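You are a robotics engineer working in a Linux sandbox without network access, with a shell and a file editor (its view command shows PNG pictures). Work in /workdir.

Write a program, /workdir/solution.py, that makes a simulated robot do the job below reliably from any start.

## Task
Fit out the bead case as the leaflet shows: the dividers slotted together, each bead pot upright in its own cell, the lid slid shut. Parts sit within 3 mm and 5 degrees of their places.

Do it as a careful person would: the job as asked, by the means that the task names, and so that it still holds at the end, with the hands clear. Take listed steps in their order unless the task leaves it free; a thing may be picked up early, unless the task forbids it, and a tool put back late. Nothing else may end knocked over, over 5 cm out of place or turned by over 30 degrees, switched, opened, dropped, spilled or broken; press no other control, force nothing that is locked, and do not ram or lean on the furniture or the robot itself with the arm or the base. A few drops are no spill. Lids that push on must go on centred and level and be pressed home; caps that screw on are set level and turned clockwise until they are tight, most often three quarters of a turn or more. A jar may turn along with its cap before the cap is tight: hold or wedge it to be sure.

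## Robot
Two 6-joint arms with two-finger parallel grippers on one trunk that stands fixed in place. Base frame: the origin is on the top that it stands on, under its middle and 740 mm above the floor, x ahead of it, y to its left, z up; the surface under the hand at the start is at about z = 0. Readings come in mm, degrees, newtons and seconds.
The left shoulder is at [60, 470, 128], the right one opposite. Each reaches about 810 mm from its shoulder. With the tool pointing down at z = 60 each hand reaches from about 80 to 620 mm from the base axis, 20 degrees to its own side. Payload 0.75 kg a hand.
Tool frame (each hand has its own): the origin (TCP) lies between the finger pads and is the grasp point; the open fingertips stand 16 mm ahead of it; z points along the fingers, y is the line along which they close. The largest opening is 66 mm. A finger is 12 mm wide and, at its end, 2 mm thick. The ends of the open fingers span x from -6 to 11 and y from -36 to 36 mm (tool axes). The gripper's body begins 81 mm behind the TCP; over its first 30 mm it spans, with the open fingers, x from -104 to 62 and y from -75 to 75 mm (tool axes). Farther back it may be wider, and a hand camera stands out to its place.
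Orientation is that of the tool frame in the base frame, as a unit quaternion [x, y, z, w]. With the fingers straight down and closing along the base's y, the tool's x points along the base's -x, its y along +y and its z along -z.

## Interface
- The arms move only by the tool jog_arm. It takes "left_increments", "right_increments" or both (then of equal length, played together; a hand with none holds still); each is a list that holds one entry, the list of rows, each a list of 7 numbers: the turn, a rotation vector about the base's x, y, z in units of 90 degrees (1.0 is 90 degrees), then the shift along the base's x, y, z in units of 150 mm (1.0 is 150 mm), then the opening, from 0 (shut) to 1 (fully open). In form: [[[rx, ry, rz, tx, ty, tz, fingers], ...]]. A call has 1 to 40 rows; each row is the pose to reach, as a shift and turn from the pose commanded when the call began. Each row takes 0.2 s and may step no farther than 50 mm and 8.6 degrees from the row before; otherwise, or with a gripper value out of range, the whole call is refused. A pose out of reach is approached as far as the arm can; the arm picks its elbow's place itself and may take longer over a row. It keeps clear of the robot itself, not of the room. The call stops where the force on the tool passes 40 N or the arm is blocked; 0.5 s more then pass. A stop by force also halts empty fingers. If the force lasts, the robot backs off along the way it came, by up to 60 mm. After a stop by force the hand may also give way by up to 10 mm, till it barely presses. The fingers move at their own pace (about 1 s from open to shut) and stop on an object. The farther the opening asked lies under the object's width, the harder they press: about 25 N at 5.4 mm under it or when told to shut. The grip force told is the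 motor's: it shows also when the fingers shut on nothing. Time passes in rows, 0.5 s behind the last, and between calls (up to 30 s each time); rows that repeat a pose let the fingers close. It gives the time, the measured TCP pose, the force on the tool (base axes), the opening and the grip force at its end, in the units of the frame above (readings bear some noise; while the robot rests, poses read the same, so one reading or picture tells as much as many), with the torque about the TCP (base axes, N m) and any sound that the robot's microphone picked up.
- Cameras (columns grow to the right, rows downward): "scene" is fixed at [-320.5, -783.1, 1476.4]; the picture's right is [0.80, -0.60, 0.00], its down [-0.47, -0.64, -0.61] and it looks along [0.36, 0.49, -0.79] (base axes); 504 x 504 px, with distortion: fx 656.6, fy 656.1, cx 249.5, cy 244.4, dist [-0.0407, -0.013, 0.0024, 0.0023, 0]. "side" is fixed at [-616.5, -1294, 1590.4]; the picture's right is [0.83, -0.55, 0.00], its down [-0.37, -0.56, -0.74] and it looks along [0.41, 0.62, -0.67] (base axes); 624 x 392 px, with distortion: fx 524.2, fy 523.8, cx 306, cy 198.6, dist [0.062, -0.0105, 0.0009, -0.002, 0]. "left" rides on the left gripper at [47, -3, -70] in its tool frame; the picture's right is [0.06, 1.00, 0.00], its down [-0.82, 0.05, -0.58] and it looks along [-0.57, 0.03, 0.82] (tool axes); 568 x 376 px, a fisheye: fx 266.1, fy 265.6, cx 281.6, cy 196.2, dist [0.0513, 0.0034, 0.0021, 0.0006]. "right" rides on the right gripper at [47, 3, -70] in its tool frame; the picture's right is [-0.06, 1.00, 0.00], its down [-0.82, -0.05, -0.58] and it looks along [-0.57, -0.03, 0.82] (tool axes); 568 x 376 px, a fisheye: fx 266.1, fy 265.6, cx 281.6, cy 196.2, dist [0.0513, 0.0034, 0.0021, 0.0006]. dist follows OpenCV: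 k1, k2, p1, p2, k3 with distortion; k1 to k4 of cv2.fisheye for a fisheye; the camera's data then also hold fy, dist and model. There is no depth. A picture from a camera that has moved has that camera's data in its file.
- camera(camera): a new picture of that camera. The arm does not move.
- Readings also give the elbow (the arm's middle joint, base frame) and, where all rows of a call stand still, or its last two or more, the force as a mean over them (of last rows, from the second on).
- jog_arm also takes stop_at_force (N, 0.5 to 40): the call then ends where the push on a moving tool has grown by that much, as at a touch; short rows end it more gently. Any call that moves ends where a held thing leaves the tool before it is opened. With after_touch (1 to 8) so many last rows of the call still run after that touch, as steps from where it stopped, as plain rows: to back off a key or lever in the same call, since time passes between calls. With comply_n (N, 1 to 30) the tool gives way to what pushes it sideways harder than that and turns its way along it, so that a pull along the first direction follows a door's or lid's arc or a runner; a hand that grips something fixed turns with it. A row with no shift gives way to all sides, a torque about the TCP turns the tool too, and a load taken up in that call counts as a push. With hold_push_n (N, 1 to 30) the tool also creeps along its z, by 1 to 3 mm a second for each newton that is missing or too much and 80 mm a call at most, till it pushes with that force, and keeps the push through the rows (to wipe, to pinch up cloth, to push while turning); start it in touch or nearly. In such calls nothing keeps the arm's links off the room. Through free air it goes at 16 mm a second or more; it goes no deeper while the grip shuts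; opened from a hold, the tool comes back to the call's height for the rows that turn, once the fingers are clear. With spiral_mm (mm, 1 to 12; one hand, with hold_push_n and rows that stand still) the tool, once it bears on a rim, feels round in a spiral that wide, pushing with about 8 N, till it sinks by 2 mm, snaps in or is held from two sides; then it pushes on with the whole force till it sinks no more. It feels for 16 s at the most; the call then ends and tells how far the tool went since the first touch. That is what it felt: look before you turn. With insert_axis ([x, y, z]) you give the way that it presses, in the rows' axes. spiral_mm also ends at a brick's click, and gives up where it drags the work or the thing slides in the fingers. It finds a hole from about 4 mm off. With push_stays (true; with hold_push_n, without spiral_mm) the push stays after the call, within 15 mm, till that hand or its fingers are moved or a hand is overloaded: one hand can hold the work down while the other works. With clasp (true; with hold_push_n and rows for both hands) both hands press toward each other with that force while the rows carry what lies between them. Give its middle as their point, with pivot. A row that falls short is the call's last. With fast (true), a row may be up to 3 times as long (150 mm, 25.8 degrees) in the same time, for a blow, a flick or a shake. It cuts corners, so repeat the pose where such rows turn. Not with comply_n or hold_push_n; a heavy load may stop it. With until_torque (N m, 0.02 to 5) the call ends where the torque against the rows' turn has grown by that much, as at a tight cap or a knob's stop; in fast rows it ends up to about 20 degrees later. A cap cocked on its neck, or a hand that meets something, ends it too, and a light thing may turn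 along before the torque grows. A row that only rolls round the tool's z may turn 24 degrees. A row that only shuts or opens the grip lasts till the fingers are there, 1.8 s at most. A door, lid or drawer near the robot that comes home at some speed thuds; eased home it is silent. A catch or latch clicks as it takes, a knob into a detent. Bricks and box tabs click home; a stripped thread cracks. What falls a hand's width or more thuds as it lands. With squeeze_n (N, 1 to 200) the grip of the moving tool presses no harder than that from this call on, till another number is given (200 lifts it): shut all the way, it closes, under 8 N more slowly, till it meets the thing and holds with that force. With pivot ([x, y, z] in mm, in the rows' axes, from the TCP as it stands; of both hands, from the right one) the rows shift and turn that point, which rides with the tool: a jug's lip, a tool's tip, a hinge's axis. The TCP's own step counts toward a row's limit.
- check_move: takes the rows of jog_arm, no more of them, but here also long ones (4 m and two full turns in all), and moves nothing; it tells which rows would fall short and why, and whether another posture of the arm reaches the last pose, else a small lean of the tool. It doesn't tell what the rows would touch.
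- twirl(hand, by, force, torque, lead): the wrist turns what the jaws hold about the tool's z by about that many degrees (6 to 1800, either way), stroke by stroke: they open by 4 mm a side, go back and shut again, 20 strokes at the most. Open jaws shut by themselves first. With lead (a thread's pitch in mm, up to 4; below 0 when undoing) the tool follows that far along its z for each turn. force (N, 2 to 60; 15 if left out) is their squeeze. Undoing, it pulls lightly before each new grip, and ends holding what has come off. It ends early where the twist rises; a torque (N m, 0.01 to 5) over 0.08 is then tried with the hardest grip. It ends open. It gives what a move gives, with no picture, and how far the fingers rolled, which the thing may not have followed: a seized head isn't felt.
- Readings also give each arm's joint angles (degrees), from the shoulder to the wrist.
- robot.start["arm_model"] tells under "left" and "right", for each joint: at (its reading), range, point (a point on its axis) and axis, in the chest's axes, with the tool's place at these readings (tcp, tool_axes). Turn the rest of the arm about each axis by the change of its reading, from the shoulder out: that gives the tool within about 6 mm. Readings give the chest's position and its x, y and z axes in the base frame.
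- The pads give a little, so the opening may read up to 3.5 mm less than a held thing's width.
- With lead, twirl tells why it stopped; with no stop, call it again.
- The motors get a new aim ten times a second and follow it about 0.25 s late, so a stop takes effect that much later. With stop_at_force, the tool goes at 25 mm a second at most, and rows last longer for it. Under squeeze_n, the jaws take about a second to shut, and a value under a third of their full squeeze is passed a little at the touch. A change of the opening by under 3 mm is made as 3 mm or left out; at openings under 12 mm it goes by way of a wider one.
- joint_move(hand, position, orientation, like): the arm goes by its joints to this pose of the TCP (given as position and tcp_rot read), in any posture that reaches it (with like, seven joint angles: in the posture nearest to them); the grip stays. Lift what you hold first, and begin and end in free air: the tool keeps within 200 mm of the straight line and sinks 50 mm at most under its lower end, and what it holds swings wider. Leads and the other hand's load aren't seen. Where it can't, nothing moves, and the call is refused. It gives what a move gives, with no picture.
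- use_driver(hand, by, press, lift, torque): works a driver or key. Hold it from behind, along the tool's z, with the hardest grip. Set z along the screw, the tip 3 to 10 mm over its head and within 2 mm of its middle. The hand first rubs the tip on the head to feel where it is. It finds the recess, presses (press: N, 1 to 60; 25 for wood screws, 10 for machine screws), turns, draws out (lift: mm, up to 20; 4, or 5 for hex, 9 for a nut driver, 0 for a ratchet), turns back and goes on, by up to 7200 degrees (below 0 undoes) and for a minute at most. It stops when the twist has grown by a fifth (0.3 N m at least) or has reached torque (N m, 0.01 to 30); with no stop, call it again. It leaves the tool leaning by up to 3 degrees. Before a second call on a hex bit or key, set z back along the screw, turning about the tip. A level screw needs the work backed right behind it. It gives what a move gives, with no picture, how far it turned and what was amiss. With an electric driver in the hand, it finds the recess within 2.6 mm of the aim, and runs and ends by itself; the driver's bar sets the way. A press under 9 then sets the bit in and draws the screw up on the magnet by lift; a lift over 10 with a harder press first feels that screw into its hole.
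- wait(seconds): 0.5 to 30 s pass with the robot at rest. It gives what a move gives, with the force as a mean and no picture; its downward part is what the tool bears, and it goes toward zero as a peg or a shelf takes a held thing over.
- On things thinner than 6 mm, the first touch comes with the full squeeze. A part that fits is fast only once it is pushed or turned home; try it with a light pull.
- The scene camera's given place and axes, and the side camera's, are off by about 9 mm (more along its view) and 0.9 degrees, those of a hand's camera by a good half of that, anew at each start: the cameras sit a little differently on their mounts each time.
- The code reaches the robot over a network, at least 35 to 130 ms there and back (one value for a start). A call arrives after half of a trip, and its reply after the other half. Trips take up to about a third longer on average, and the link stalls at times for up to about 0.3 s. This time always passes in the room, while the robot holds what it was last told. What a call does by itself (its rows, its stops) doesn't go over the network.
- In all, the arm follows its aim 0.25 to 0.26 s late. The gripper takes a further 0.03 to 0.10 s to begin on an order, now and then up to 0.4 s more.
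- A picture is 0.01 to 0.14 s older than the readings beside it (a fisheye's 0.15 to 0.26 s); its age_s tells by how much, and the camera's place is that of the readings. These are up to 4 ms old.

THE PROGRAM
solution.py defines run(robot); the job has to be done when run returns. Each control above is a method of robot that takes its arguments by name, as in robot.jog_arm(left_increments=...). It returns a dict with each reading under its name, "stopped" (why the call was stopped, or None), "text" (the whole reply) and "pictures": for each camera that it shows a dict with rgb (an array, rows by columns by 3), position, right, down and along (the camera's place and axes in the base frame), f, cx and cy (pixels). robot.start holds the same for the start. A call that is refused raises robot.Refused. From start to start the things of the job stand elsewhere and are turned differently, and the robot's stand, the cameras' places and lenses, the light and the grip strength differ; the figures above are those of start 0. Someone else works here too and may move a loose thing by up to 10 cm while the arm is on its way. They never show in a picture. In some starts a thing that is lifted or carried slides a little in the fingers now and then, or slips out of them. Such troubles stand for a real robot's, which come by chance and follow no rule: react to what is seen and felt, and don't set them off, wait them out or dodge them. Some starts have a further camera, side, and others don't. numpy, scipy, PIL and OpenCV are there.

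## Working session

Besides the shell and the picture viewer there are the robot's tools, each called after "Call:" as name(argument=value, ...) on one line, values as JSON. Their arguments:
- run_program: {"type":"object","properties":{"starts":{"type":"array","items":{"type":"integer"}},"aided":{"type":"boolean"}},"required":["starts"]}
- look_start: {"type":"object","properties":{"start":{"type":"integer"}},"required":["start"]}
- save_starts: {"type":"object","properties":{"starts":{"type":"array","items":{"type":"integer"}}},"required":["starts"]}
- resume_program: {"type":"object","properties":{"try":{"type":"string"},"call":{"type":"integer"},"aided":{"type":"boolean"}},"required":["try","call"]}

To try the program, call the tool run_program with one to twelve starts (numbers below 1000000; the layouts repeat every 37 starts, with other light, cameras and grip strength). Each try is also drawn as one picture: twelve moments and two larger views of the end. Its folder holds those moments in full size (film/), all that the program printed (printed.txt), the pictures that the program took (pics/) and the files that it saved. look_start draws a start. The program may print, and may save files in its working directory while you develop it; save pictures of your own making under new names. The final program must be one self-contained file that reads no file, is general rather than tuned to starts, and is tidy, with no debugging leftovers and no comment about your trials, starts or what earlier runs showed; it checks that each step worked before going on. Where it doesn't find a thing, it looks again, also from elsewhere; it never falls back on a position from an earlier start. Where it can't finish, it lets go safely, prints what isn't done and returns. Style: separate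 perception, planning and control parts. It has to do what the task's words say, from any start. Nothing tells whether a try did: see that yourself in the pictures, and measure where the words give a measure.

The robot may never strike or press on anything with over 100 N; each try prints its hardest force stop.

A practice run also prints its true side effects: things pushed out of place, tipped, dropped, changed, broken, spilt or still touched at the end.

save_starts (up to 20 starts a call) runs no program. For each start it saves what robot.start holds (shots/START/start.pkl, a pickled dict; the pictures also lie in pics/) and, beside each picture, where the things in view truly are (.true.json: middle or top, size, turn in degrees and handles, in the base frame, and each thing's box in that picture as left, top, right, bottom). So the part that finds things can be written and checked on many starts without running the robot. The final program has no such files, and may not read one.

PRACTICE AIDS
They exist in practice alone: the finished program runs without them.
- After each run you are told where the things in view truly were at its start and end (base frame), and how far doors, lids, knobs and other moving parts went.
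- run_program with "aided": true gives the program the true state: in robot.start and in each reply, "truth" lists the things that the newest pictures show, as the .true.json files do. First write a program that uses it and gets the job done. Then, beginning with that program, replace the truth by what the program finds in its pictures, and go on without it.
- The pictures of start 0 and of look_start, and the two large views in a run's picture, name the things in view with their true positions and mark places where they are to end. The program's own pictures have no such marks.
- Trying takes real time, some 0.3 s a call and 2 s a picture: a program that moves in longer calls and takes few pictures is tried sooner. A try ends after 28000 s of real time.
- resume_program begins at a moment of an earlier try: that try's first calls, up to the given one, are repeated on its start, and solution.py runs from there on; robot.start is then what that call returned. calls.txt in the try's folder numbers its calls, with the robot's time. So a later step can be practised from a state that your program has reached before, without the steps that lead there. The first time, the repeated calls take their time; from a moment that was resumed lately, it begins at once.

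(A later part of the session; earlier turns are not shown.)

```bash
cd /workdir; cat src/40_vision.py src/45_belief.py
```

```text
# ======================================================================================
# Perception: pictures and edges
# ======================================================================================

FINGER_OUTLINE = np.array([(-27.8, 7.1, -54), (-2.4, 0, 15.7), (7.6, 0, 15.7), (7.6, 1.4, 15.7),
                           (13.4, 15.1, -14.1), (17, 24, -26), (19, 45, -36), (0, 70, -50), (-40, 60, -80)])


class Colour:
    """A paint: its red-green and yellow-blue tint, its range of brightness, how pale it may look."""

    def __init__(self, red, yellow, dimmest=0, brightest=255, palest=1.0):
        self.tint, self.palest = np.array([red, yellow]), palest
        self.levels = math.log(dimmest + 10), math.log(brightest + 10)

    def distance(self, rgb, vivid=False):
        """How far colours are from this paint, in steps that can just be told apart."""
        level = rgb.mean(-1) + 10
        red, yellow = tint_of(rgb)
        size = self.tint @ self.tint
        palest = 1.0 if vivid and size > 0.03 else self.palest
        share = np.clip((red * self.tint[0] + yellow * self.tint[1]) / (size + 1e-9), palest, 1.5)
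        off = np.hypot(red - share * self.tint[0], yellow - share * self.tint[1])
        shade = np.log(level) - np.clip(np.log(level), *self.levels)
        return np.hypot(off / (0.016 + 0.1 * share * math.sqrt(size)), shade / 0.25)

    def likeness(self, rgb):
        return 1 / (1 + (self.distance(rgb) / 2) ** 4)


def tint_of(rgb):
    total = rgb.sum(-1) + 30
    return (rgb[..., 0] - rgb[..., 1]) / total, ((rgb[..., 0] + rgb[..., 1]) / 2 - rgb[..., 2]) / total


class Picture:
    """One picture of a hand camera with its fisheye lens."""

    def __init__(self, data, gains=1.0):
        self.rgb = cv2.GaussianBlur((data["rgb"] * gains).astype(np.float32), (0, 0), 0.6)
        self.focal, self.centre = np.array([data["f"], data["fy"]]), np.array([data["cx"], data["cy"]])
        self.lens = np.array(data["dist"], float)
        self.mask_fingers(None, 0)

    def project(self, points):
        radius = np.hypot(points[..., 0], points[..., 1]) + 1e-9
        angle = np.arctan2(radius, points[..., 2])
        k, a = self.lens, angle * angle
        bent = angle * (1 + a * (k[0] + a * (k[1] + a * (k[2] + a * k[3]))))
        return points[..., :2] * (bent / radius)[..., None] * self.focal + self.centre

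    def mask_fingers(self, tool, gap):
        """Notes for each pixel how far it is from the fingers and from the picture's rim."""
        rows, columns = self.rgb.shape[:2]
        free = np.zeros((rows, columns), np.uint8)
        cv2.circle(free, tuple(int(c) for c in self.centre), int(1.16 * self.focal[0]), 1, -1)
        free[[0, -1]], free[:, [0, -1]] = 0, 0
        for side in (-1, 1) if tool is not None else ():
            corners = (FINGER_OUTLINE + (0, gap / 2, 0)) * (1, side, 1)
            line = np.linspace(corners, np.roll(corners, -1, 0), 8, axis=1).reshape(-1, 3)
            cv2.fillPoly(free, [self.project(apply(tool, line)).round().astype(np.int32)], 0)
        self.room = cv2.distanceTransform(free, cv2.DIST_L2, 3)

    @staticmethod
    def sample(image, pixels):
        flat = pixels.reshape(-1, 2).astype(np.float32)
        count = len(flat)
        flat = np.pad(flat, ((0, -count % 1024 + 1024 * (count == 0)), (0, 0))).reshape(-1, 1024, 2)
        values = cv2.remap(image, flat, None, cv2.INTER_LINEAR, borderMode=cv2.BORDER_CONSTANT)
        return values.reshape(-1, *image.shape[2:])[:count].reshape(pixels.shape[:-1] + image.shape[2:])

    def ridges(self, trace, colour, reach, most=5):
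        """The likeliest colour steps along each normal: their offsets and strengths (0 to 1)."""
        steps = np.arange(-math.ceil(reach) - 2, math.ceil(reach) + 2.1, 0.5)
        line = trace.pixels[:, None] + steps[:, None] * trace.normals[:, None]
        beside = trace.normals[:, None, ::-1] * (1.3, -1.3)
        colours = sum(self.sample(self.rgb, line + k * beside) for k in (-1, 0, 1)) / 3
        change = colours[:, 4:-2] - colours[:, 2:-4]
        slope = np.linalg.norm(change - 0.4 * change.mean(2, keepdims=True), axis=2)
        before, here, after = slope[:, :-2], slope[:, 1:-1], slope[:, 2:]
        contrast = np.maximum(here - 1.0, 0) / (colours[:, 4:-4].mean(2) + 25)
        strength = contrast ** 2 / (contrast ** 2 + 0.045 ** 2) * (here >= before) * (here > after)
        strength *= self.sample(self.room, line[:, 4:-4]) > 2.0
        far, faint = colour.distance(colours), colour.distance(colours, vivid=True)
        behind, ahead = trace.covered[:, :1], trace.covered[:, 1:]
        inner, outer = np.where(behind, far[:, :-8], far[:, 8:]), np.where(behind, far[:, 8:], far[:, :-8])
        fading = np.where(behind, 1, -1) * (faint[:, 8:] - faint[:, :-8])
        border = (0.15 + 0.85 / (1 + (inner / 3.5) ** 4)) * np.clip(0.15 + 0.45 * fading, 0.05, 1)
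        within = 0.3 + 0.7 / (1 + (np.maximum(inner, outer) / 4) ** 4)
        strength *= np.where(behind != ahead, border, np.where(behind, within, 1.0))
        offsets = steps[4:-4] + np.clip((before - after) / (4 * (before - 2 * here + after) - 1e-6), -0.3, 0.3)
        best = np.argsort(-strength * (1 - 0.3 * (offsets / reach) ** 2), axis=1)[:, :most]
        return np.take_along_axis(offsets, best, 1), np.take_along_axis(strength, best, 1)


class Trace:
    """Where a shape's edges show in a picture, and how they move as its pose changes."""

    def __init__(self, picture, shape, pose, blocked):
        eye = inverse(pose)[:3, 3]
        points, tangents, groups = shape.contour(eye)
        in_view = apply(pose, points)
        pixels = picture.project(in_view)
        keep = np.flatnonzero((in_view[:, 2] > 10) & (picture.sample(picture.room, pixels) > 3.0))
        keep = keep[~blocked(in_view[keep])]
        points, tangents, groups, in_view, pixels = (a[keep] for a in (points, tangents, groups, in_view, pixels))
        motion = np.stack([picture.project(in_view + 0.01 * axis) - pixels for axis in pose[:3, :3].T], 2) / 0.01
        course = np.einsum("nij,nj->ni", motion, tangents)
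        normals = unit(course)[:, ::-1] * (1, -1)
        pull = np.einsum("ni,nij->nj", normals, motion)
        scale, speed = np.linalg.norm(pull, axis=1), np.linalg.norm(course, axis=1)
        aside = 1.8 * pull / scale[:, None] ** 2
        covered = np.stack([shape.hides(3 * (points + s * aside) - 2 * eye, eye, 0) for s in (-1, 1)], 1)
        covered &= shape.painted(points)[:, None]
        i, j = cKDTree(pixels).query_pairs(5.0, output_type="ndarray").T
        close = ((np.abs(((pixels[i] - pixels[j]) * normals[i]).sum(1)) < 2.2)
                 & (np.abs((normals[i] * normals[j]).sum(1)) > 0.97)
                 & (np.linalg.norm(np.cross(points[i] - points[j], tangents[i]), axis=1) > 1.5))
        crowded = np.isin(np.arange(len(points)), np.r_[i[close], j[close]])
        border = covered[:, 0] != covered[:, 1]
        lesser = np.where(border[i] != border[j], np.where(border[i], j, i), np.maximum(i, j))
        keep = (speed > 0.25 * scale) & ~np.isin(np.arange(len(points)), lesser[close])
        self.pixels, self.normals, self.groups = pixels[keep], normals[keep], groups[keep]
        self.covered, self.blur = covered[keep], np.hypot(0.25 + 0.5 * crowded, 0.15 * scale)[keep]
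        self.slopes = np.c_[np.radians(np.cross(points, pull)), pull][keep]
        self.share = (np.minimum(speed, 1.0) * np.where(border, 1.5, 0.6))[keep]

    def weights(self, trust):
        """The points of one edge err together, so a long edge counts for less than its sum."""
        return trust / (0.35 ** 2 + np.bincount(self.groups, trust)[self.groups] / 2 * self.blur ** 2)

    def weight(self, trust):
        return self.slopes.T @ (self.slopes * self.weights(trust)[:, None])


class Fit:
    """A pose found in a picture, with the weight of its evidence and how well the edges agree."""

    def __init__(self, pose, weight, pull, quality, count):
        self.pose, self.weight, self.pull, self.quality, self.count = pose, weight, pull, quality, count


def kinship(misses, strengths, width):
    return strengths * np.exp(-0.5 * np.square(misses / width))


def settle(trace, offsets, strengths, mean, spread, starts, widths):
    """Pulls each start toward the ridges near it; gives the steps and their scores."""
    stiffness, steps = np.linalg.inv(spread), starts
    for width in widths:
        misses = offsets - (steps @ trace.slopes.T)[..., None]
        near = kinship(misses, strengths, width)
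        total = near.sum(2) + 0.15
        weights = 0.3 * trace.share / width ** 2 / total
        normal = np.einsum("mn,ni,nj->mij", weights * near.sum(2), trace.slopes, trace.slopes, optimize=True)
        force = (weights * (near * misses).sum(2)) @ trace.slopes + (mean - steps) @ stiffness
        steps = steps + np.linalg.solve(normal + stiffness, force[..., None])[..., 0]
    near = kinship(offsets - (steps @ trace.slopes.T)[..., None], strengths, widths[-1]).max(2)
    strain = np.einsum("mi,ij,mj->m", steps - mean, stiffness, steps - mean)
    return steps, 0.4 * np.log(near + 0.15) @ trace.share - 0.5 * strain


def track(picture, shape, colour, expected, spread, blocked=lambda points: np.zeros(len(points), bool)):
    """Fits a shape whose pose in the camera is expected within the covariance spread."""
    pose, step, random = expected, np.zeros(6), np.random.default_rng(0)
    for radius in (40.0, 8.0, 3.0, 0.5):
        pose = pose @ twist(step)
        trace = Trace(picture, shape, pose, blocked)
        count = len(trace.pixels)
        if count < 8:
            return None
        search = np.linalg.inv(np.linalg.inv(spread) + 6 * trace.slopes.T @ trace.slopes / (count * radius ** 2))
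        doubt = np.percentile(np.sqrt(np.einsum("ni,ij,nj->n", trace.slopes, search, trace.slopes)), 85)
        if radius > 1 and doubt < radius / 5:
            step = np.zeros(6)
            continue
        offsets, strengths = picture.ridges(trace, colour, np.clip(3 * doubt, 3, 50))
        starts, width = np.zeros((1, 6)), max(0.8, doubt / 4)
        if doubt > 0.6:
            pool = random.standard_normal((1500, 6)) * random.uniform(0.3, 1.5, (1500, 1)) @ np.linalg.cholesky(search).T
            few = slice(None, None, 1 + count // 120)
            misses = (offsets[few] - (pool @ trace.slopes[few].T)[..., None]).astype(np.float32)
            scores = kinship(misses, strengths[few], width).max(2) @ trace.share[few]
            starts = np.r_[starts, pool[np.argsort(-scores)[:24]]]
        widths = np.geomspace(width, max(0.6, doubt / 15), 8)
        steps, scores = settle(trace, offsets, strengths, untwist(inverse(pose) @ expected), spread, starts, widths)
        step = steps[np.argmax(scores)]
    misses = offsets - (trace.slopes @ step)[:, None]
    near = kinship(misses, strengths, 0.6)
    miss, trust = np.take_along_axis(misses, near.argmax(1)[:, None], 1)[:, 0], near.max(1)
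    pull, quality = trace.slopes.T @ (trace.weights(trust) * miss), float(np.average(trust, weights=trace.share))
    return Fit(pose @ twist(step), trace.weight(trust), pull, quality, len(trust))
# ======================================================================================
# Perception: what is known of the arms and the things
# ======================================================================================

CAMERA_MOUNT = {"left": (-28.0, -26.4, 83.6, 47, -3, -70.2), "right": (-26.9, -28.55, 90.2, 47, 3, -70.6)}
ARM_DOUBT = {"offset": (2.5,) * 6, "flex": (0.01, 0.15, 0.8, 1.5, 2.0, 0.01), "base": (0.25,) * 3 + (3.0,) * 3,
             "mount": (0.6,) * 3 + (4.5, 4.5, 7.0), "slack": (0.06,) * 6}


class Belief:
    """One joint Gaussian over named blocks of six unknowns."""

    def __init__(self):
        self.mean, self.cov, self.blocks = np.zeros(0), np.zeros((0, 0)), {}

    def reset(self, name, doubt):
        if name not in self.blocks:
            self.blocks[name] = np.arange(6) + len(self.mean)
            self.mean, self.cov = np.pad(self.mean, (0, 6)), np.pad(self.cov, (0, 6))
        self.fade(name, 0.0, doubt)

    def fade(self, name, keep, doubt):
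        """Keeps a share of what is known of a block and adds new doubt."""
        i = self.blocks[name]
        self.mean[i] *= keep
        self.cov[i] *= keep
        self.cov[:, i] *= keep
        self.cov[i, i] += np.square(doubt)

    def value(self, mean=None):
        mean = self.mean if mean is None else mean
        return lambda name: mean[self.blocks[name]]

    def linearise(self, pose_of, names, at):
        """The pose at a state, the state's entries that it depends on, and its slopes."""
        pose = pose_of(self.value(at))
        back, columns, slopes = inverse(pose), np.concatenate([self.blocks[n] for n in names]), []
        for column in columns:
            nudged = at.copy()
            nudged[column] += 1e-3
            slopes.append(untwist(back @ pose_of(self.value(nudged))) / 1e-3)
        return pose, columns, np.array(slopes).T

    def predict(self, pose_of, names):
        pose, columns, slopes = self.linearise(pose_of, names, self.mean)
        return pose, slopes @ self.cov[np.ix_(columns, columns)] @ slopes.T + 1e-4 * np.eye(6)

    def absorb(self, pose_of, names, fit, around=None):
        """Takes in a fit; it is linearised at around, or else at its own outcome."""
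        at = self.mean if around is None else around
        for _ in range(4):
            pose, columns, slopes = self.linearise(pose_of, names, at)
            cross = self.cov[:, columns] @ slopes.T
            miss = untwist(inverse(fit.pose) @ pose) + slopes @ (self.mean - at)[columns]
            gain = cross @ np.linalg.inv(np.eye(6) + fit.weight @ slopes @ cross[columns])
            mean = self.mean + gain @ (fit.pull - fit.weight @ miss)
            if around is not None or np.abs(mean - at).max() < 0.5:
                break
            at = mean
        cov = self.cov - gain @ fit.weight @ cross.T
        self.mean, self.cov = mean, (cov + cov.T) / 2


class Wrist:
    """Where one arm's tool and camera truly are, given its joint readings."""

    def __init__(self, belief, side, arm):
        self.belief, self.side, self.arm, self.q, self.gap = belief, side, arm, None, FULL_GAP
        self.mount_guess = twist(CAMERA_MOUNT[side])
        self.names = [(side, part) for part in ("offset", "flex", "base", "slack")]
        self.forget()

    def forget(self):
        for part, doubt in ARM_DOUBT.items():
            self.belief.reset((self.side, part), doubt)

    def note(self, q, gap):
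        """Takes new readings; the joints' play is partly new after a move."""
        if self.q is not None:
            keep = math.exp(-np.abs(q - self.q).max() / 20)
            doubt = np.multiply(ARM_DOUBT["slack"], math.sqrt(1 - keep ** 2))
            self.belief.fade((self.side, "slack"), keep, doubt)
        self.q, self.gap = q, gap

    def error(self, value, q):
        side = self.side
        return value((side, "offset")) + value((side, "flex")) * self.arm.loads(q) + value((side, "slack"))

    def base(self, value):
        return shift(*self.arm.shoulder) @ twist(value((self.side, "base"))) @ shift(*-self.arm.shoulder)

    def pose(self, value=None, q=None):
        value, q = value or self.belief.value(), self.q if q is None else q
        return self.base(value) @ self.arm.forward(q + self.error(value, q))

    def mount(self, value=None):
        return self.mount_guess @ twist((value or self.belief.value())((self.side, "mount")))

    def camera(self, value=None, q=None):
        return self.pose(value, q) @ self.mount(value)

    def links(self, q):
        value = self.belief.value()
        return self.base(value), self.arm.links(q + self.error(value, q))

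    def solids(self, q, gap):
        """The hand, the forearm and the upper arm as placed solids."""
        base, (elbow, wrist, _, tool) = self.links(q)
        return [(base @ tool, hand_solid(gap)), (base @ limb(elbow, wrist), post(36, -45, 325)),
                (base @ limb(self.arm.shoulder, elbow), post(45, -40, 330))]

    def readings(self, pose):
        """The joint readings at which the tool truly has this pose; None if out of reach."""
        value = self.belief.value()
        true = q = self.arm.solve(inverse(self.base(value)) @ pose)
        for _ in range(0 if true is None else 2):
            q = true - self.error(value, q)
        return q


class Thing:
    """A part whose pose is known relative to its carrier: the room, a wrist or another thing."""

    def __init__(self, belief, name, shape, colour):
        self.belief, self.name, self.shape, self.colour = belief, name, shape, colour
        self.carrier, self.local, self.last_seen = None, None, None
        belief.reset(name, np.ones(6))

    @property
    def names(self):
        return [self.name] + (self.carrier.names if self.carrier else [])

    def put(self, pose, doubt, carrier=None):
        self.carrier = carrier
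        self.local = inverse(carrier.pose()) @ pose if carrier else pose
        self.belief.reset(self.name, doubt)

    def lose(self):
        self.last_seen = self.pose()[:3, 3]
        self.carrier, self.local = None, None

    def loosen(self, doubt):
        self.belief.fade(self.name, 1.0, doubt)

    def pose(self, value=None):
        value = value or self.belief.value()
        pose = self.local @ twist(value(self.name))
        return self.carrier.pose(value) @ pose if self.carrier else pose
```

```bash
cd /workdir; cat src/50_world.py
```

```text
# ======================================================================================
# Perception: finding the things of the job
# ======================================================================================

SIDES = ("left", "right")
BOARD_TOP, CASE_FLOOR, DIVIDER_HIGH, LID_REST = 12.0, 5.2, 14.0, 8.0
WOOD_RGB = np.array([162.0, 138.0, 103.0])
WOOD, GREEN_MAT = Colour(0.062, 0.12, 25, 255, 0.75), Colour(-0.09, -0.016, 15, 100, 0.6)
PALE_WOOD, DARK_WOOD = Colour(0.02, 0.067, 60, 255, 0.8), Colour(0.07, 0.075, 0, 95, 0.5)
POT_COLOURS = {"red": Colour(0.38, 0.17, 20, 255, 0.45), "orange": Colour(0.235, 0.255, 30, 255, 0.5),
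               "yellow": Colour(0.07, 0.32, 40, 255, 0.45), "green": Colour(-0.28, 0.08, 25, 255, 0.35),
               "teal": Colour(-0.26, -0.13, 30, 255, 0.38), "blue": Colour(-0.075, -0.31, 25, 255, 0.4),
               "purple": Colour(0.115, -0.22, 25, 255, 0.45), "pink": Colour(0.205, 0.015, 50, 255, 0.5),
               "white": Colour(-0.006, 0.002, 85, 255)}
CASE_RIM = np.r_[lattice((-80, 80), np.linspace(-80, 80, 9), (58,)), lattice(np.linspace(-70, 70, 9), (92,), (58,))]


def level_doubt(across, about, up=0.1):
    """The doubt about a thing that stands on a level top."""
    return np.array([0.05, 0.05, about, across, across, up])


def lying_doubt(across, about):
    """The doubt about a pot on its side; its own x axis points down."""
    return np.array([about, 1.0, 0.1, 0.6, across, across])


def free_doubt(across, about):
    return np.array([about] * 3 + [across] * 3, float)


def is_pot(thing):
    return isinstance(thing.shape, PotShape)


class View:
    """A hand camera's picture together with the arms' readings at that moment."""

    def __init__(self, world, side, data):
        self.side, self.data, self.wrist = side, data, world.wrists[side]
        self.q, self.gap = self.wrist.q, self.wrist.gap
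        self.other = world.wrists[world.other(side)]
        self.other_q, self.other_gap = self.other.q, self.other.gap
        self.develop(world.gains[side])

    def develop(self, gains):
        self.gains, self.picture = gains, Picture(self.data, gains)
        self.picture.mask_fingers(inverse(self.wrist.mount()), self.gap)

    def camera(self, value=None):
        return self.wrist.camera(value, self.q)

    def locate(self, points, blocked=None):
        """The pixels of points in the room, and which of them show."""
        in_view = apply(inverse(self.camera()), points)
        pixels = self.picture.project(in_view)
        seen = (Picture.sample(self.picture.room, pixels) > 2) & (in_view[..., 2] > 20)
        if blocked:
            seen[seen] = ~blocked(in_view[seen])
        return pixels, seen


class Mosaic:
    """Several views laid over each other on level planes, within a region (x0, x1, y0, y1)."""

    def __init__(self, world, views, region, step):
        self.views, self.step, self.planes = views, step, {}
        self.xs, self.ys = np.arange(region[0], region[1], step), np.arange(region[2], region[3], step)
        self.screens = [world.screen(view, None) for view in views]

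    def plane(self, z):
        """For each sighting of a grid point: the point's number, its colour and a weight."""
        if z not in self.planes:
            points, sightings = lattice(self.xs, self.ys, [z]), []
            for view, blocked in zip(self.views, self.screens):
                pixels, seen = view.locate(points, blocked)
                distances = np.linalg.norm(points[seen] - view.camera()[:3, 3], axis=1)
                sightings.append((np.flatnonzero(seen), Picture.sample(view.picture.rgb, pixels[seen]),
                                  np.minimum(1, (300 / distances) ** 3)))
            self.planes[z] = [np.concatenate(column) for column in zip(*sightings)]
        return self.planes[z]

    def sweep(self, thing, height, yaws, most):
        """The level poses that best suit a thing's colour, the best first."""
        inside, around, size = thing.shape.inside, thing.shape.around, (len(self.xs), len(self.ys))
        points = np.r_[inside, around]
        shares = np.r_[np.full(len(inside), 1 / len(inside)), np.full(len(around), -0.7 / max(len(around), 1))]
        rim = math.ceil(np.hypot(*points[:, :2].T).max() / self.step) + 1
        scores = np.zeros((len(yaws), *size))
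        for z in np.unique(points[:, 2]):
            numbers, colours, weights = self.plane(height + z)
            total = np.bincount(numbers, weights * (thing.colour.likeness(colours) - 0.2), math.prod(size))
            layer = np.pad((total / (0.3 + np.bincount(numbers, weights, math.prod(size)))).reshape(size), rim)
            chosen = points[:, 2] == z
            for k, yaw in enumerate(yaws):
                cells = np.rint(apply(turn(z=yaw), points[chosen])[:, :2] / self.step).astype(int) + rim
                for (i, j), share in zip(cells, shares[chosen]):
                    scores[k] += share * layer[i:i + size[0], j:j + size[1]]
        poses, apart_by = [], np.clip(np.ptp(inside, axis=0)[:2] * 0.7, 22, 60) * (0.6 if thing.shape.slim else 1, 1)
        while len(poses) < most and scores.max() > 0.08:
            k, i, j = np.unravel_index(np.argmax(scores), scores.shape)
            poses.append(shift(self.xs[i], self.ys[j], height) @ turn(z=yaws[k]))
            offsets = apply(inverse(poses[-1]), lattice(self.xs, self.ys, [0]))[:, :2] / apart_by
            scores[:, np.linalg.norm(offsets, axis=1).reshape(size) < 1] = -1
        return poses


class World:
    """Everything that the program knows of the room, learnt from the hand cameras."""

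    def __init__(self, arms):
        self.belief = Belief()
        self.wrists = {side: Wrist(self.belief, side, arms[side]) for side in SIDES}
        self.gains, self.casts = {side: np.ones(3) for side in SIDES}, {side: [] for side in SIDES}
        thing = functools.partial(Thing, self.belief)
        self.case, self.board = thing("case", case_shape(), WOOD), thing("board", board_shape(), GREEN_MAT)
        self.lid = thing("lid", lid_shape(), DARK_WOOD)
        self.long = [thing(f"long divider {k}", divider_shape(174.6, (-30, 30)), PALE_WOOD) for k in (1, 2)]
        self.short = [thing(f"short divider {k}", divider_shape(150.4), DARK_WOOD) for k in (1, 2)]
        self.pots = [thing(f"{name} pot", PotShape(), colour) for name, colour in POT_COLOURS.items()]
        self.parts = [*self.long, *self.short, self.lid, *self.pots]

    @staticmethod
    def other(side):
        return SIDES[side == "left"]

    def note(self, reply):
        for side, wrist in self.wrists.items():
            wrist.note(wrist.arm.joints(reply), reply[side + "_finger_gap"])

    def placed(self, *without):
        """The loose things whose places are known, as placed solids."""
        return [(thing.pose(), thing.shape) for thing in (self.case, *self.parts)
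                if thing.local is not None and thing not in without]

    def screen(self, view, thing):
        """A test for points, in the camera's frame, that the other arm or another thing hides."""
        back = inverse(view.camera())
        placed = [(back @ pose, solid) for pose, solid in self.placed(thing) + view.other.solids(view.other_q, view.other_gap)]
        placed = [(inverse(pose), apply(pose, solid.middle), solid) for pose, solid in placed]

        def blocked(points):
            result, rays = np.zeros(len(points), bool), unit(points)
            for relation, middle, solid in placed:
                near = np.flatnonzero(middle @ middle - np.maximum(rays @ middle, 0) ** 2 < solid.radius ** 2)
                if len(near):
                    result[near] |= solid.hides(apply(relation, points[near]), relation[:3, 3], 0.4)
            return result
        return blocked

    @staticmethod
    def relation(view, thing):
        """A thing's pose in a camera as a function of the unknowns, and the blocks it uses."""
        names = list(dict.fromkeys([*view.wrist.names, (view.side, "mount"), *thing.names]))
        return (lambda value: inverse(view.camera(value)) @ thing.pose(value)), names

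    def see(self, view, thing, roam=None, enough=0.5):
        """Fits a thing that may have moved by roam. Gives the fit's quality, None if out of view."""
        if not view.locate(apply(thing.pose(), thing.shape.skin))[1].any():
            return None
        pose_of, names = self.relation(view, thing)
        expected, spread = self.belief.predict(pose_of, names)
        search = functools.partial(track, view.picture, thing.shape, thing.colour, expected, blocked=self.screen(view, thing))
        fit, moved = search(1.5 * spread), False
        if fit is None:
            return None
        if roam is not None and fit.quality < 0.75:
            wider = search(1.5 * spread + np.diag(np.square(roam)))
            if wider and wider.count > 0.6 * fit.count and wider.quality > fit.quality + 0.08:
                fit, moved = wider, True
        if fit.count < thing.shape.least:
            return None
        if fit.quality >= enough:
            if moved:
                thing.loosen(roam)
            self.belief.absorb(pose_of, names, fit)
        return fit.quality

    def vagueness(self, view, thing):
        """How far off, in mm, a thing's outline might be after a fit in this view."""
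        trace = Trace(view.picture, thing.shape, inverse(view.camera()) @ thing.pose(), self.screen(view, thing))
        lever = np.r_[[math.radians(thing.shape.radius)] * 3, 1, 1, 1]
        weight = trace.weight(np.minimum(trace.share, 1)) / np.outer(lever, lever) + np.eye(6) / 9
        return math.sqrt(np.linalg.inv(weight).trace())

    def see_fingers(self, view):
        """Learns how the camera sits on the hand from the fingers in its picture."""
        pose_of, names = (lambda value: inverse(view.wrist.mount(value))), [(view.side, "mount")]
        fit = track(Picture(view.data), fingers_shape(view.gap), WOOD, *self.belief.predict(pose_of, names))
        if fit is None or fit.quality < 0.5:
            return False
        self.belief.absorb(pose_of, names, fit)
        view.develop(view.gains)
        return True

    def balance(self, view):
        """Learns a camera's colour cast from the case's rim."""
        pixels, seen = view.locate(apply(self.case.pose(), CASE_RIM))
        colours = Picture.sample(view.picture.rgb, pixels[seen]) / view.gains
        if len(colours) > 8 and np.median(colours, 0).max() < 240:
            gains = WOOD_RGB / np.median(colours, 0)
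            self.casts[view.side].append(gains / gains.mean())
            self.gains[view.side] = np.median(self.casts[view.side], 0)

    def recalibrate(self, views):
        """Fits all views anew and learns the arms' errors again, linearised at what is known now."""
        facts, now = [], self.belief.value()
        for view in views:
            view.develop(self.gains[view.side])
            pose_of, names = (lambda value, wrist=view.wrist: inverse(wrist.mount(value))), [(view.side, "mount")]
            if view.gap > 60 and sum(fact[2] == names for fact in facts) < 3:
                fit = track(Picture(view.data), fingers_shape(view.gap), WOOD, pose_of(now), np.eye(6))
                facts.append((view, pose_of, names, fit))
            for thing, doubt in ((self.case, free_doubt(3.5, 0.85)), (self.board, free_doubt(1.7, 0.4))):
                pose_of, names = self.relation(view, thing)
                fit = track(view.picture, thing.shape, thing.colour, pose_of(now), np.diag(doubt ** 2), self.screen(view, thing))
                facts.append((view, pose_of, names, fit))
        readings = [(wrist, wrist.q, wrist.gap) for wrist in self.wrists.values()]
        for _ in range(2):
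            around = self.belief.mean.copy()
            for wrist in self.wrists.values():
                wrist.forget()
            for thing in (self.case, self.board):
                self.belief.reset(thing.name, level_doubt(30, 10))
            for view, pose_of, names, fit in facts:
                view.wrist.note(view.q, view.gap)
                if fit is not None and fit.quality > 0.58 and fit.count > 60:
                    self.belief.absorb(pose_of, names, fit, around)
            for wrist, q, gap in readings:
                wrist.note(q, gap)

    def adopt(self, thing, guesses, views, enough=0.5, good=1.0, looks=3):
        """Tries guesses (pose, doubt) in the nearest views and keeps the best; gives its quality."""
        saved = best = thing.local, thing.carrier, self.belief.mean, self.belief.cov
        best_quality = 0.0
        for pose, doubt in guesses:
            self.belief.mean, self.belief.cov = saved[2].copy(), saved[3].copy()
            thing.put(pose, doubt)
            middle, seen = apply(pose, thing.shape.inside.mean(0)), {}
            for view in sorted(views, key=lambda view: np.linalg.norm(view.camera()[:3, 3] - middle)):
                quality = self.see(view, thing, enough=0.35)
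                seen.update({} if quality is None else {view: quality})
                if len(seen) == looks or max(seen.values(), default=1) < (0.25, 0.4)[len(seen) > 1]:
                    break
            quality = np.mean(list(seen.values())) - 0.05 / len(seen) if seen else 0.0
            if quality > max(best_quality, enough) and self.plausible(thing, seen):
                best, best_quality = (thing.local, None, self.belief.mean, self.belief.cov), quality
                if quality >= good:
                    break
        thing.local, thing.carrier, self.belief.mean, self.belief.cov = best
        return best_quality

    def plausible(self, thing, views):
        """A part lies within no other, and a pot has its own colour."""
        if thing not in self.parts:
            return True
        if Solids(self.placed(thing)).gap(apply(thing.pose(), thing.shape.inside)) < (4 if thing.shape.slim else 1):
            return False
        paints = [paint for view in views if (paint := self.paint(view, thing)) is not None] if is_pot(thing) else []
        return not paints or min(self.pots, key=lambda pot: pot.colour.distance(np.array(paints)).mean()) is thing

    def paint(self, view, pot):
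        """The colour that a pot shows; None if it is mostly hidden."""
        pixels, seen = view.locate(apply(pot.pose(), pot.shape.inside), self.screen(view, pot))
        return np.median(Picture.sample(view.picture.rgb, pixels[seen]), 0) if seen.mean() > 0.8 else None

    def cap_evidence(self, view, pot):
        """Above zero if the end that is taken for the cap has the neck line and no beads."""
        eye = apply(inverse(pot.pose()), view.camera()[:3, 3])
        angles = math.atan2(eye[1], eye[0]) + np.linspace(-0.8, 0.8, 25)
        heights = np.arange(6.0, 17.1, 0.5)
        marks = []
        for end in (1, -1):
            points = np.array([[(17 * math.cos(a), 17 * math.sin(a), end * z) for z in heights] for a in angles])
            pixels, seen = view.locate(apply(pot.pose(), points))
            if not seen.all():
                return 0.0
            change = np.diff(np.log(Picture.sample(view.picture.rgb, pixels) + 10), axis=1)
            common = change.mean(0)
            marks.append(np.abs(common[heights[1:] < 13]).mean() - np.abs(change - common)[:, heights[1:] > 12].mean())
        return 100 * (marks[0] - marks[1])

    def ground(self, point):
        """The height of what lies under a point: the case's floor, the board or the table."""
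        for thing, half, height in ((self.case, (76, 88), BOARD_TOP + CASE_FLOOR), (self.board, (160, 400), BOARD_TOP)):
            if (np.abs(apply(inverse(thing.pose()), point)[:2]) < half).all():
                return height
        return 0.0

    def pot_guesses(self, point, across=5.0):
        """A pot near a point may stand or lie."""
        place = shift(point[0], point[1], self.ground(point))
        lying = [(place @ shift(z=17.7) @ turn(z=yaw) @ turn(y=90), lying_doubt(across, 18)) for yaw in range(0, 360, 45)]
        return [(place @ shift(z=20), level_doubt(across, 0.1, 0.6)), *lying]

    def find(self, things, views, region):
        """Looks through views for things whose places are not known."""
        mosaic = Mosaic(self, views, region, 3.5)
        yaws = heading(self.board.pose()) + np.arange(-12, 13, 4)
        for thing in things:
            if is_pot(thing):
                guesses = [guess for pose in mosaic.sweep(thing, 24, [0], 3) for guess in self.pot_guesses(pose[:3, 3])]
            else:
                height = BOARD_TOP + (LID_REST if thing is self.lid else DIVIDER_HIGH)
                guesses = [(pose, level_doubt(4, 2.5)) for pose in mosaic.sweep(thing, height, yaws, 8)]
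            self.adopt(thing, guesses, views, enough=0.38, good=0.52)
```

```bash
cd /workdir; cat src/55_planner.py src/60_control.py
```

```text
# ======================================================================================
# Planning
# ======================================================================================

SAFE_HEIGHT, OVER_POTS = 80.0, 62.0
LONG_SLOTS = [shift(x, 0, CASE_FLOOR + DIVIDER_HIGH) for x in (26, -26)]
SHORT_SLOTS = [shift(0, y, CASE_FLOOR + DIVIDER_HIGH) @ turn(z=90) for y in (30, -30)]
CELLS = [shift(x, y, CASE_FLOOR + 20) for x in (52, 0, -52) for y in (60, 0, -60)]
LID_SHUT = shift(0, -4, 48.0)
GROUND = Solid([(-900, 900, -1200, 1200, -200, -BOARD_TOP), (-160, 160, -400, 400, -BOARD_TOP, 0)])
WALLS = Solid([(375, 600, -1200, 1200, -20, 1200), (-900, 600, 680, 900, -20, 1200)])
LEAFLET = shift(185, 30, -BOARD_TOP) @ turn(y=30), Solid([(0, 150, -177, 177, 0, 380)])
UNEXPLORED = Solid([(-900, 900, -1200, 1200, -200, 105), (530, 900, -1200, 1200, 0, 1200), (-900, 900, 640, 900, 0, 1200)])


@dataclass
class Handling:
    """How a kind of part is held: its grips (tool pose, cost), symmetries and widths."""
    grips: list
    spins: list
    width: float
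    approach_gaps: tuple
    release_gaps: tuple


def pinch(point, yaw=0.0, pitch=0.0, roll=0.0, beyond=0.0):
    """The tool's pose with the middle of its fingertips at a point, or a little beyond it."""
    return shift(*point) @ downward(yaw, pitch, roll) @ shift(z=beyond) @ shift(*-TIP)


POT_HANDLING = Handling(
    [(pinch((0, 0, 13), 0, pitch, roll), abs(pitch) / 80 + abs(roll) / 50)
     for pitch in (0, -12, 12, -24, 24) for roll in (0, -5, 5)]
    + [(pinch((0, 0, 13), 0, pitch, beyond=2), 0.4) for pitch in (-45, 45, -55, 55)]
    + [(pinch((0, 0, 0), 0, pitch, beyond=4), 0.2) for pitch in (-90, 90, -75, 75, -105, 105)]
    + [(pinch((0, 0, -11), 0, pitch, beyond=2), 0.4) for pitch in (-130, 130, 180)],
    [turn(z=yaw) for yaw in range(0, 360, 15)], 35.0, (58, 50, 43), (46, 40))
DIVIDER_HANDLING = Handling(
    [(pinch((0, 0, 1), 90, pitch), abs(pitch) / 80) for pitch in (0, -12, 12, -24, 24, -34, 34)],
    [turn(), turn(z=180)], 4.0, (24, 16), (15,))
LID_HANDLING = Handling(
    [(pinch((0, -75, 7), yaw, pitch), abs(pitch) / 80) for yaw in (0, 180) for pitch in (0, -12, 12)],
    [turn()], 13.2, (34,), (24,))


def handling(thing):
    return POT_HANDLING if is_pot(thing) else DIVIDER_HANDLING if thing.shape.slim else LID_HANDLING


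@dataclass
class Stance:
    """How an arm meets a part that lies at some pose."""
    cost: float
    spin: np.ndarray
    gap: float
    rise: float
    room: float


@dataclass
class Move:
    """One hand takes a part and sets it down at a pose."""
    side: str
    grip: np.ndarray
    take: Stance
    pose: np.ndarray
    leave: Stance


def strain(q):
    """A cost for an arm that is stretched out or whose wrist is nearly straight or much turned."""
    return 0.02 * max(0, 48 - q[2]) + 0.02 * max(0, 30 - q[4]) + 0.002 * abs(q[3]) + 0.0005 * abs(q[5])


class Planner:
    """Chooses grips, places to look from and ways that keep clear of everything known."""

    def __init__(self, world):
        self.world, self.stands, self.random = world, [], np.random.default_rng(1)
        self.explored = False

    def fixtures(self):
        placed = [(shift(), post(60, 0, 1200))]
        for wrist in self.world.wrists.values():
            foot = shift(*wrist.arm.shoulder[:2])
            placed += [(foot, post(108, 0, 20)), (foot, post(68, 0, 165))]
        if not self.explored:
            return placed + [(shift(), UNEXPLORED)]
        board = self.world.board.pose()
        return placed + self.stands + [(board, WALLS), (board @ LEAFLET[0], LEAFLET[1])]

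    def note_stand(self, thing):
        """A part that is ready to hand rests on low holders; they stay in the way."""
        low, high = thing.shape.skin.min(0), thing.shape.skin.max(0)
        top = BOARD_TOP + LID_REST - thing.pose()[2, 3]
        self.stands.append((thing.pose(), Solid([(low[0] - 9, high[0] + 9, low[1], high[1], top - 20, top)])))

    def obstacles(self, *without, extra=()):
        ground = [(self.world.board.pose(), GROUND)] if self.explored else []
        return Solids(self.fixtures() + ground + self.world.placed(*without) + list(extra))

    def airspace(self, side, *without, other_at=()):
        """What an arm on its way must avoid, also wherever a pot may have been put meanwhile."""
        other = self.world.wrists[self.world.other(side)]
        arms = [(pose, Solid(solid.solid + (-20, 20) * 3, solid.rounding and solid.rounding + 20))
                for q in (other.q, *other_at) for pose, solid in other.solids(q, other.gap)]
        return self.obstacles(*without, extra=[*arms, (shift(), Solid([(-900, 900, -1200, 1200, -200, OVER_POTS)]))])

    def comfortable(self, side, q):
        """Whether each joint has some range to spare, with the elbow bent and the wrist unflipped."""
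        low, high = self.world.wrists[side].arm.limits.T
        return (low + 6 < q).all() and (q < high - 6).all() and q[2] > 27 and abs(q[3]) < 110 and q[4] > 15

    def reach(self, side, tool):
        q = self.world.wrists[side].readings(tool)
        return q if q is not None and self.comfortable(side, q) else None

    def clearance(self, side, q, gap, solids, load=None):
        """How far an arm, its hand and the points of its load keep from the solids."""
        wrist = self.world.wrists[side]
        base, (elbow, joint, _, tool) = wrist.links(q)
        fingers, body = hand_skin(round(gap))
        tool = base @ tool
        limbs = solids.distances(apply(base, np.linspace(elbow, joint, 5))).min(0) - (65, 35, 35, 35, 40)
        room = min(solids.gap(apply(tool, fingers)), solids.gap(apply(tool, body)) - 5, limbs.min())
        return room if load is None else min(room, solids.gap(apply(tool, load)))

    def lifted(self, side, q, height):
        """A posture above another: straight above, or else swung up about the shoulder."""
        tool = self.world.wrists[side].pose(q=q)
        straight = self.reach(side, shift(z=height) @ tool)
        return straight if straight is not None else q - (0, math.degrees(height / 550), 0, 0, 0, 0)

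    def rest(self, side):
        """A posture in which an arm is out of the way."""
        arm = self.world.wrists[side].arm
        return arm.solve(shift(*arm.shoulder[:2] * (1, 0.92) + (270, 0), 280) @ downward())

    def line(self, side, a, b, step):
        """Postures on the straight way between two others, about a step apart at the tool."""
        arm = self.world.wrists[side].arm
        tools = np.array([arm.forward(q)[:3, 3] for q in np.linspace(a, b, 5)])
        count = math.ceil(max(np.linalg.norm(np.diff(tools, axis=0), axis=1).sum(), 4.5 * np.abs(b - a).max(), 1) / step)
        return np.linspace(a, b, count + 1)[1:]

    def path(self, side, goal, gap, thing=None):
        """Corners of a free way from an arm's posture to another."""
        wrist = self.world.wrists[side]
        solids = self.airspace(side, thing)
        load = thing and apply(inverse(wrist.pose()) @ thing.pose(), thing.shape.skin)
        room = functools.partial(self.clearance, side, gap=gap, solids=solids, load=load)
        ends = [(wrist.arm.forward(q), room(q) - 3) for q in (wrist.q, goal)]

        @functools.cache
        def leeway(a, b):
            """The least clearance on a leg; near either end, only what is less than there counts."""
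            least = math.inf
            for q in self.line(side, np.array(a), np.array(b), 18):
                tool, here = wrist.arm.forward(q), room(q)
                if here < min(at_end + 0.15 * apart(tool, end)[0] for end, at_end in ends):
                    least = min(least, here)
                    if least < 8:
                        break
            return least

        ups, downs = ([tuple(self.lifted(side, q, h) if h else q) for h in (0, 35, 80, 150)] for q in (wrist.q, goal))
        middles = [(), (self.lifted(side, (wrist.q + goal) / 2, 120),), (self.rest(side),)]
        ways = sorted(itertools.product(range(3), range(4), range(4)), key=lambda way: 3 * way[0] + way[1] + way[2])
        for _ in range(40):
            near = (wrist.q, goal)[self.random.integers(2)]
            q = near + (self.rest(side) - near) * self.random.uniform(0, 0.6) + self.random.normal(0, 10, 6)
            if self.comfortable(side, q):
                ways += [(len(middles), k, k) for k in (0, 2)]
                middles.append((q,))
        for margin, (middle, i, j) in itertools.product((20, 8), ways):
            corners = list(dict.fromkeys([ups[0], ups[i], *map(tuple, middles[middle]), downs[j], downs[0]]))
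            if all(leeway(a, b) >= margin for a, b in zip(corners, corners[1:])):
                return np.array(corners)
        raise Trouble(f"the {side} arm has no free way")

    def stance(self, side, thing, pose, grip, gaps, solids):
        """The easiest way to have a part at a pose in a grip; None if there is none."""
        rise = max(SAFE_HEIGHT - apply(pose, thing.shape.skin)[:, 2].min(), 25)
        options, best = [], None
        for spin in handling(thing).spins:
            tool = pose @ spin @ grip
            aslant = abs(tool[2, 1]) > 0.2 or tool[2, 2] > -0.55
            if not aslant and (high := self.reach(side, shift(z=rise) @ tool)) is not None:
                if (low := self.reach(side, tool)) is not None:
                    options.append((strain(low) + 0.3 * strain(high), spin, low, high))
        for effort, spin, low, high in sorted(options, key=lambda option: option[0]):
            if best and effort >= best.cost:
                break
            headroom = self.clearance(side, high, gaps[0], solids)
            effort += 0.03 * max(0, 25 - headroom)
            for rank, gap in enumerate(gaps if headroom > 6 else ()):
                if best is None or effort + 0.15 * rank < best.cost:
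                    room = self.clearance(side, low, gap, solids)
                    cost = effort + 0.15 * rank + 0.04 * max(0, 8 - room) + 0.25 * max(0, 2 - room)
                    if room > -2.5 and (best is None or cost < best.cost):
                        best = Stance(cost, spin, gap, rise, room)
        return best

    def route(self, thing, target, waystations):
        """The first move of the cheapest series that brings a part to a target, if need be by waystations."""
        kind, solids, wrists = handling(thing), self.obstacles(thing), self.world.wrists
        poses = [thing.pose(), target, *waystations]
        holds = [(side, grip, cost) for side in SIDES for grip, cost in kind.grips]
        free_holds = range(len(holds))
        holds += [(side, inverse(poses[0]) @ wrists[side].pose(), 0) for side in SIDES if thing.carrier is wrists[side]]

        @functools.cache
        def stance(place, hold, taking):
            if place == 0 and len(holds) > len(free_holds):
                return Stance(0, turn(), 0, 0, 0) if hold not in free_holds else None
            side, grip, _ = holds[hold]
            gaps = kind.approach_gaps if taking else kind.release_gaps
            return self.stance(side, thing, poses[place], grip, gaps, solids)

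        def moves(a, b):
            for hold in range(len(holds)) if a == 0 else free_holds:
                if (take := stance(a, hold, True)) and (leave := stance(b, hold, False)):
                    side, grip, cost = holds[hold]
                    yield 1 + cost + take.cost + leave.cost, Move(side, grip, take, poses[b], leave)

        last = 1 + min((holds[k][2] + end.cost for k in free_holds if (end := stance(1, k, False))), default=math.inf)
        ticket, done = itertools.count(), set()
        queue = [(0, next(ticket), 0, None, 0, None)]
        while queue and last < math.inf:
            _, _, spent, origin, place, first = heapq.heappop(queue)
            if origin is not None and place not in done:
                cost, move = min(moves(origin, place), key=lambda option: option[0], default=(0, None))
                if move:
                    guess = spent + cost + last * (place != 1)
                    heapq.heappush(queue, (guess, next(ticket), spent + cost, None, place, first or move))
            elif place == 1 and origin is None:
                return first
            elif place not in done:
                done.add(place)
                for onward in range(1, len(poses)):
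                    guess = spent + (1.8 + last if onward != 1 else 0)
                    heapq.heappush(queue, (guess, next(ticket), spent, place, onward, first))
        raise Trouble(f"no hand can bring the {thing.name} to its place")

    def pot_waystations(self, pot):
        """Free spots where a pot may be stood or laid: some roomy, some that both arms reach."""
        board, case = self.world.board.pose(), self.world.case.pose()
        local = lattice(np.arange(-225, 140, 15.0), np.arange(-240, 380, 15.0), [25])
        points = apply(board, local[np.abs(np.abs(local[:, 0]) - 160) > 24])
        points = points[(np.abs(apply(inverse(case), points)[:, :2]) > (84, 96)).any(1)]
        low = [(pose, Solid(solid.solid + (0, 0, 0, 0, 0, 30), solid.rounding)) for pose, solid in self.fixtures()]
        room = Solids(low + self.world.placed(pot)).distances(points).min(0)
        spans = np.array([np.linalg.norm((points - wrist.arm.shoulder)[:, :2], axis=1) for wrist in self.world.wrists.values()])
        spots = []
        for merit, count in ((np.minimum(room, 90) - 0.15 * np.abs(spans.min(0) - 400), 5),
                             (np.minimum(room, 45) - 0.4 * np.maximum(spans.max(0), 500), 4)):
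            merit[room < 28] = -math.inf
            for _ in range(count):
                if merit.max() > -math.inf:
                    spots.append(points[np.argmax(merit)])
                    merit[np.linalg.norm(points - spots[-1], axis=1) < 55] = -math.inf
        places = [shift(*spot[:2], self.world.ground(spot)) for spot in spots]
        stations = [place @ shift(z=20) for place in places]
        if lean(pot.pose()) > 30:
            stations += [place @ shift(z=17.8) @ turn(z=yaw) @ turn(y=90) for place in places[:3] for yaw in range(0, 360, 60)]
        return stations

    def vantages(self, blank, target, merit, distances, slant=30, other_at=(), count=30):
        """Postures from which a camera, as in the view blank, looks at a target; the best first."""
        side, options = blank.side, []
        solids = self.airspace(side, other_at=other_at)
        for _ in range(40 * count):
            attitude = downward(*self.random.uniform((-180, -slant, -25), (180, 28, 25)))
            eye = target - apply(attitude, (-0.3, 0, 0.954)) * self.random.uniform(*distances)
            q = self.reach(side, shift(*eye - apply(attitude, blank.wrist.mount_guess[:3, 3])) @ attitude)
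            if q is not None and strain(q) < 0.5 and self.clearance(side, q, FULL_GAP, solids) > 25:
                view = copy.copy(blank)
                view.q, view.other_q, view.other_gap = q, blank.other.q, blank.other.gap
                options.append((merit(view), q))
                if len(options) == count:
                    break
        return [q for _, q in sorted(options, key=lambda option: -option[0])]
# ======================================================================================
# Control
# ======================================================================================

SAG = np.array([0, -0.148, -0.148, 0, 0, 0])
FRICTION = np.array([0.25, 0.3, 0.45, 0.12, 0.13, 0.42])
LOADED_FRICTION = np.array([0, 0.065, 0, 0, 0, 0])
ROW_SHIFT, ROW_TURN, MOST_ROWS = 48.0, 8.3, 40


class Link:
    """The line to the robot; hands each reply's readings to the world model."""

    def __init__(self, robot, world):
        self.robot, self.world = robot, world
        world.note(robot.start)

    def call(self, name, **arguments):
        try:
            reply = getattr(self.robot, name)(**arguments)
        except self.robot.Refused as refusal:
            raise Trouble(f"{name} was refused: {refusal}") from refusal
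        if "left_position" in reply:
            self.world.note(reply)
        return reply


class Drive:
    """Moves one arm in the space of its joint readings and makes up for sag and joint friction."""

    def __init__(self, link, wrist):
        self.link, self.wrist, self.arm = link, wrist, wrist.arm
        self.aim, self.adrift = self.arm.forward(wrist.q), True
        self.opening = min(wrist.gap, FULL_GAP)
        self.bias, self.grit = np.zeros(6), np.ones(6)

    def play(self, aims):
        """Sends commanded poses as rows."""
        poses, last = [], self.aim
        for pose in aims:
            distance, angle = apart(last, pose)
            count = max(1, math.ceil(distance / ROW_SHIFT), math.ceil(angle / ROW_TURN))
            poses += [between(last, pose, (k + 1) / count) for k in range(count)]
            last = pose
        while poses:
            chunk = [poses.pop(0)]
            while poses and len(chunk) < MOST_ROWS and apart(self.aim, poses[0])[1] < 170:
                chunk.append(poses.pop(0))
            rows = [[*untwist(pose @ inverse(self.aim))[:3] / 90, *(pose - self.aim)[:3, 3] / 150, self.opening / FULL_GAP]
                    for pose in chunk]
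            reply = self.link.call("jog_arm", **{self.wrist.side + "_increments": [rows]})
            hitch = reply["stopped"] or next((key for key in reply if "out of reach" in key), None)
            if hitch:
                self.aim, self.adrift = self.arm.forward(self.resting(self.wrist.q)), True
                raise Trouble(f"the {self.wrist.side} arm stopped: {hitch}")
            self.aim = chunk[-1]

    def resting(self, q):
        """The command under which the arm rests at some readings."""
        return q + SAG * self.arm.loads(q) + self.bias

    def follow(self, path, learn=True):
        """Leads each joint by its friction, then rests the aim where no joint creeps on."""
        path, aims = np.array([self.wrist.q, *path]), []
        for k in range(1, len(path)):
            way = np.clip((path[min(k + 1, len(path) - 1)] - path[max(k - 2, 0)]) / 0.1, -1, 1)
            aims.append(self.resting(path[k]) + way * (FRICTION + LOADED_FRICTION * self.arm.loads(path[k])) * self.grit)
        self.play([self.arm.forward(q) for q in (*aims, aims[-1], self.resting(path[-1]))])
        if learn:
            miss = np.clip(path[-1] - self.wrist.q, -0.5, 0.5) * np.abs(way)
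            self.bias += 0.12 * miss
            self.grit = np.clip(self.grit + 0.15 * miss * way, 0.4, 2.0)

    def set_fingers(self, opening):
        self.opening = opening
        self.play([self.aim] * 3)

    def anchor(self):
        """Gives the arm an absolute aim, so that later increments start from a known pose."""
        q = self.resting(self.wrist.q)
        q += max(0, 30 - q[2]) * np.array([0, -0.7, 1, 0, -0.3, 0])
        aim = self.arm.forward(q)
        self.link.call("joint_move", hand=self.wrist.side, position=aim[:3, 3].tolist(),
                       orientation=Rotation.from_matrix(aim[:3, :3]).as_quat().tolist(), like=np.insert(q, 2, 0).tolist())
        self.aim, self.adrift = aim, False


def eased(count):
    """Shares of a way, in steps that begin and end gently."""
    return (1 - np.cos(np.linspace(0, math.pi, count + 1)[1:])) / 2


class Hand:
    """One arm with its gripper and camera, moved to true poses in the room."""

    def __init__(self, link, planner, side):
        self.link, self.planner, self.side, self.world = link, planner, side, link.world
        self.wrist = self.world.wrists[side]
        self.drive = Drive(link, self.wrist)

    @property
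    def load(self):
        return next((thing for thing in self.world.parts if thing.carrier is self.wrist), None)

    def picture(self):
        return View(self.world, self.side, self.link.call("camera", camera=self.side)["pictures"][self.side])

    def travel(self, q, gap=FULL_GAP):
        """Goes through free air to a posture; empty fingers open to the gap on the way."""
        if self.drive.adrift:
            self.drive.anchor()
        load, path = self.load, []
        corners = self.planner.path(self.side, q, self.wrist.gap if load else max(gap, self.wrist.gap), load)
        for a, b in zip(corners, corners[1:]):
            shares = eased(1 + len(self.planner.line(self.side, a, b, 22 if load else 28)))
            path += [a + (b - a) * share for share in shares]
        self.drive.opening = self.drive.opening if load else gap
        self.drive.follow(path or [q])
        self.check_hold()

    def travel_to(self, pose, gap=FULL_GAP):
        q = self.wrist.readings(pose)
        if q is None or q[2] < 22:
            raise Trouble(f"the {self.side} hand cannot reach that far")
        self.travel(q, gap)

    def park(self):
        rest = self.planner.rest(self.side)
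        if np.abs(self.wrist.q - rest).max() > 4:
            self.travel(rest)

    def slide(self, pose, step=9.0, touching=False):
        """Moves the tool on a straight line."""
        here = self.wrist.pose()
        distance, angle = apart(here, pose)
        count = max(1, math.ceil(distance / step), math.ceil(angle / 3))
        path = [self.wrist.readings(between(here, pose, share)) for share in eased(count)]
        if any(q is None for q in path):
            raise Trouble(f"the {self.side} hand cannot reach that far")
        self.drive.follow(path, learn=not touching)
        self.check_hold()

    def miss(self, pose):
        """How far the fingertips or the load are from where a tool pose puts them: across and up."""
        here, load = self.wrist.pose(), self.load
        points = apply(inverse(here) @ load.pose(), load.shape.skin) if load else TIP[None]
        errors = apply(here, points) - apply(pose, points)
        return np.linalg.norm(errors[:, :2], axis=1).max(), errors[np.argmax(np.abs(errors[:, 2])), 2]

    def settle(self, pose, across=0.9, up=1.8, tries=5):
        """Goes to a pose and corrects until the joints have come to rest near enough to it."""
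        for _ in range(tries):
            miss = self.miss(pose)
            if miss[0] < across and abs(miss[1]) < up:
                break
            self.slide(pose)

    def lift(self, height):
        """Goes straight up, or as far up as the arm reaches."""
        for share in (1.0, 0.8, 0.6, 0.4):
            pose = shift(z=height * share) @ self.wrist.pose()
            q = self.wrist.readings(pose)
            if q is not None and q[2] > 23:
                return self.slide(pose, touching=True)

    def check_hold(self):
        load = self.load
        if load and abs(self.wrist.gap - handling(load).width + 1.5) > 3.5 + 0.05 * handling(load).width:
            load.lose()
            raise Trouble(f"the {load.name} is not in the fingers")

    def grasp(self, thing, grip):
        """Shuts the fingers; they centre the part between them."""
        off = untwist(inverse(thing.pose() @ grip) @ self.wrist.pose()) * (0, 1, 0, 1, 0, 1)
        self.drive.set_fingers(0.0)
        thing.put(self.wrist.pose() @ inverse(grip @ twist(off)), free_doubt(1.0, 1.2), self.wrist)
        self.check_hold()
```

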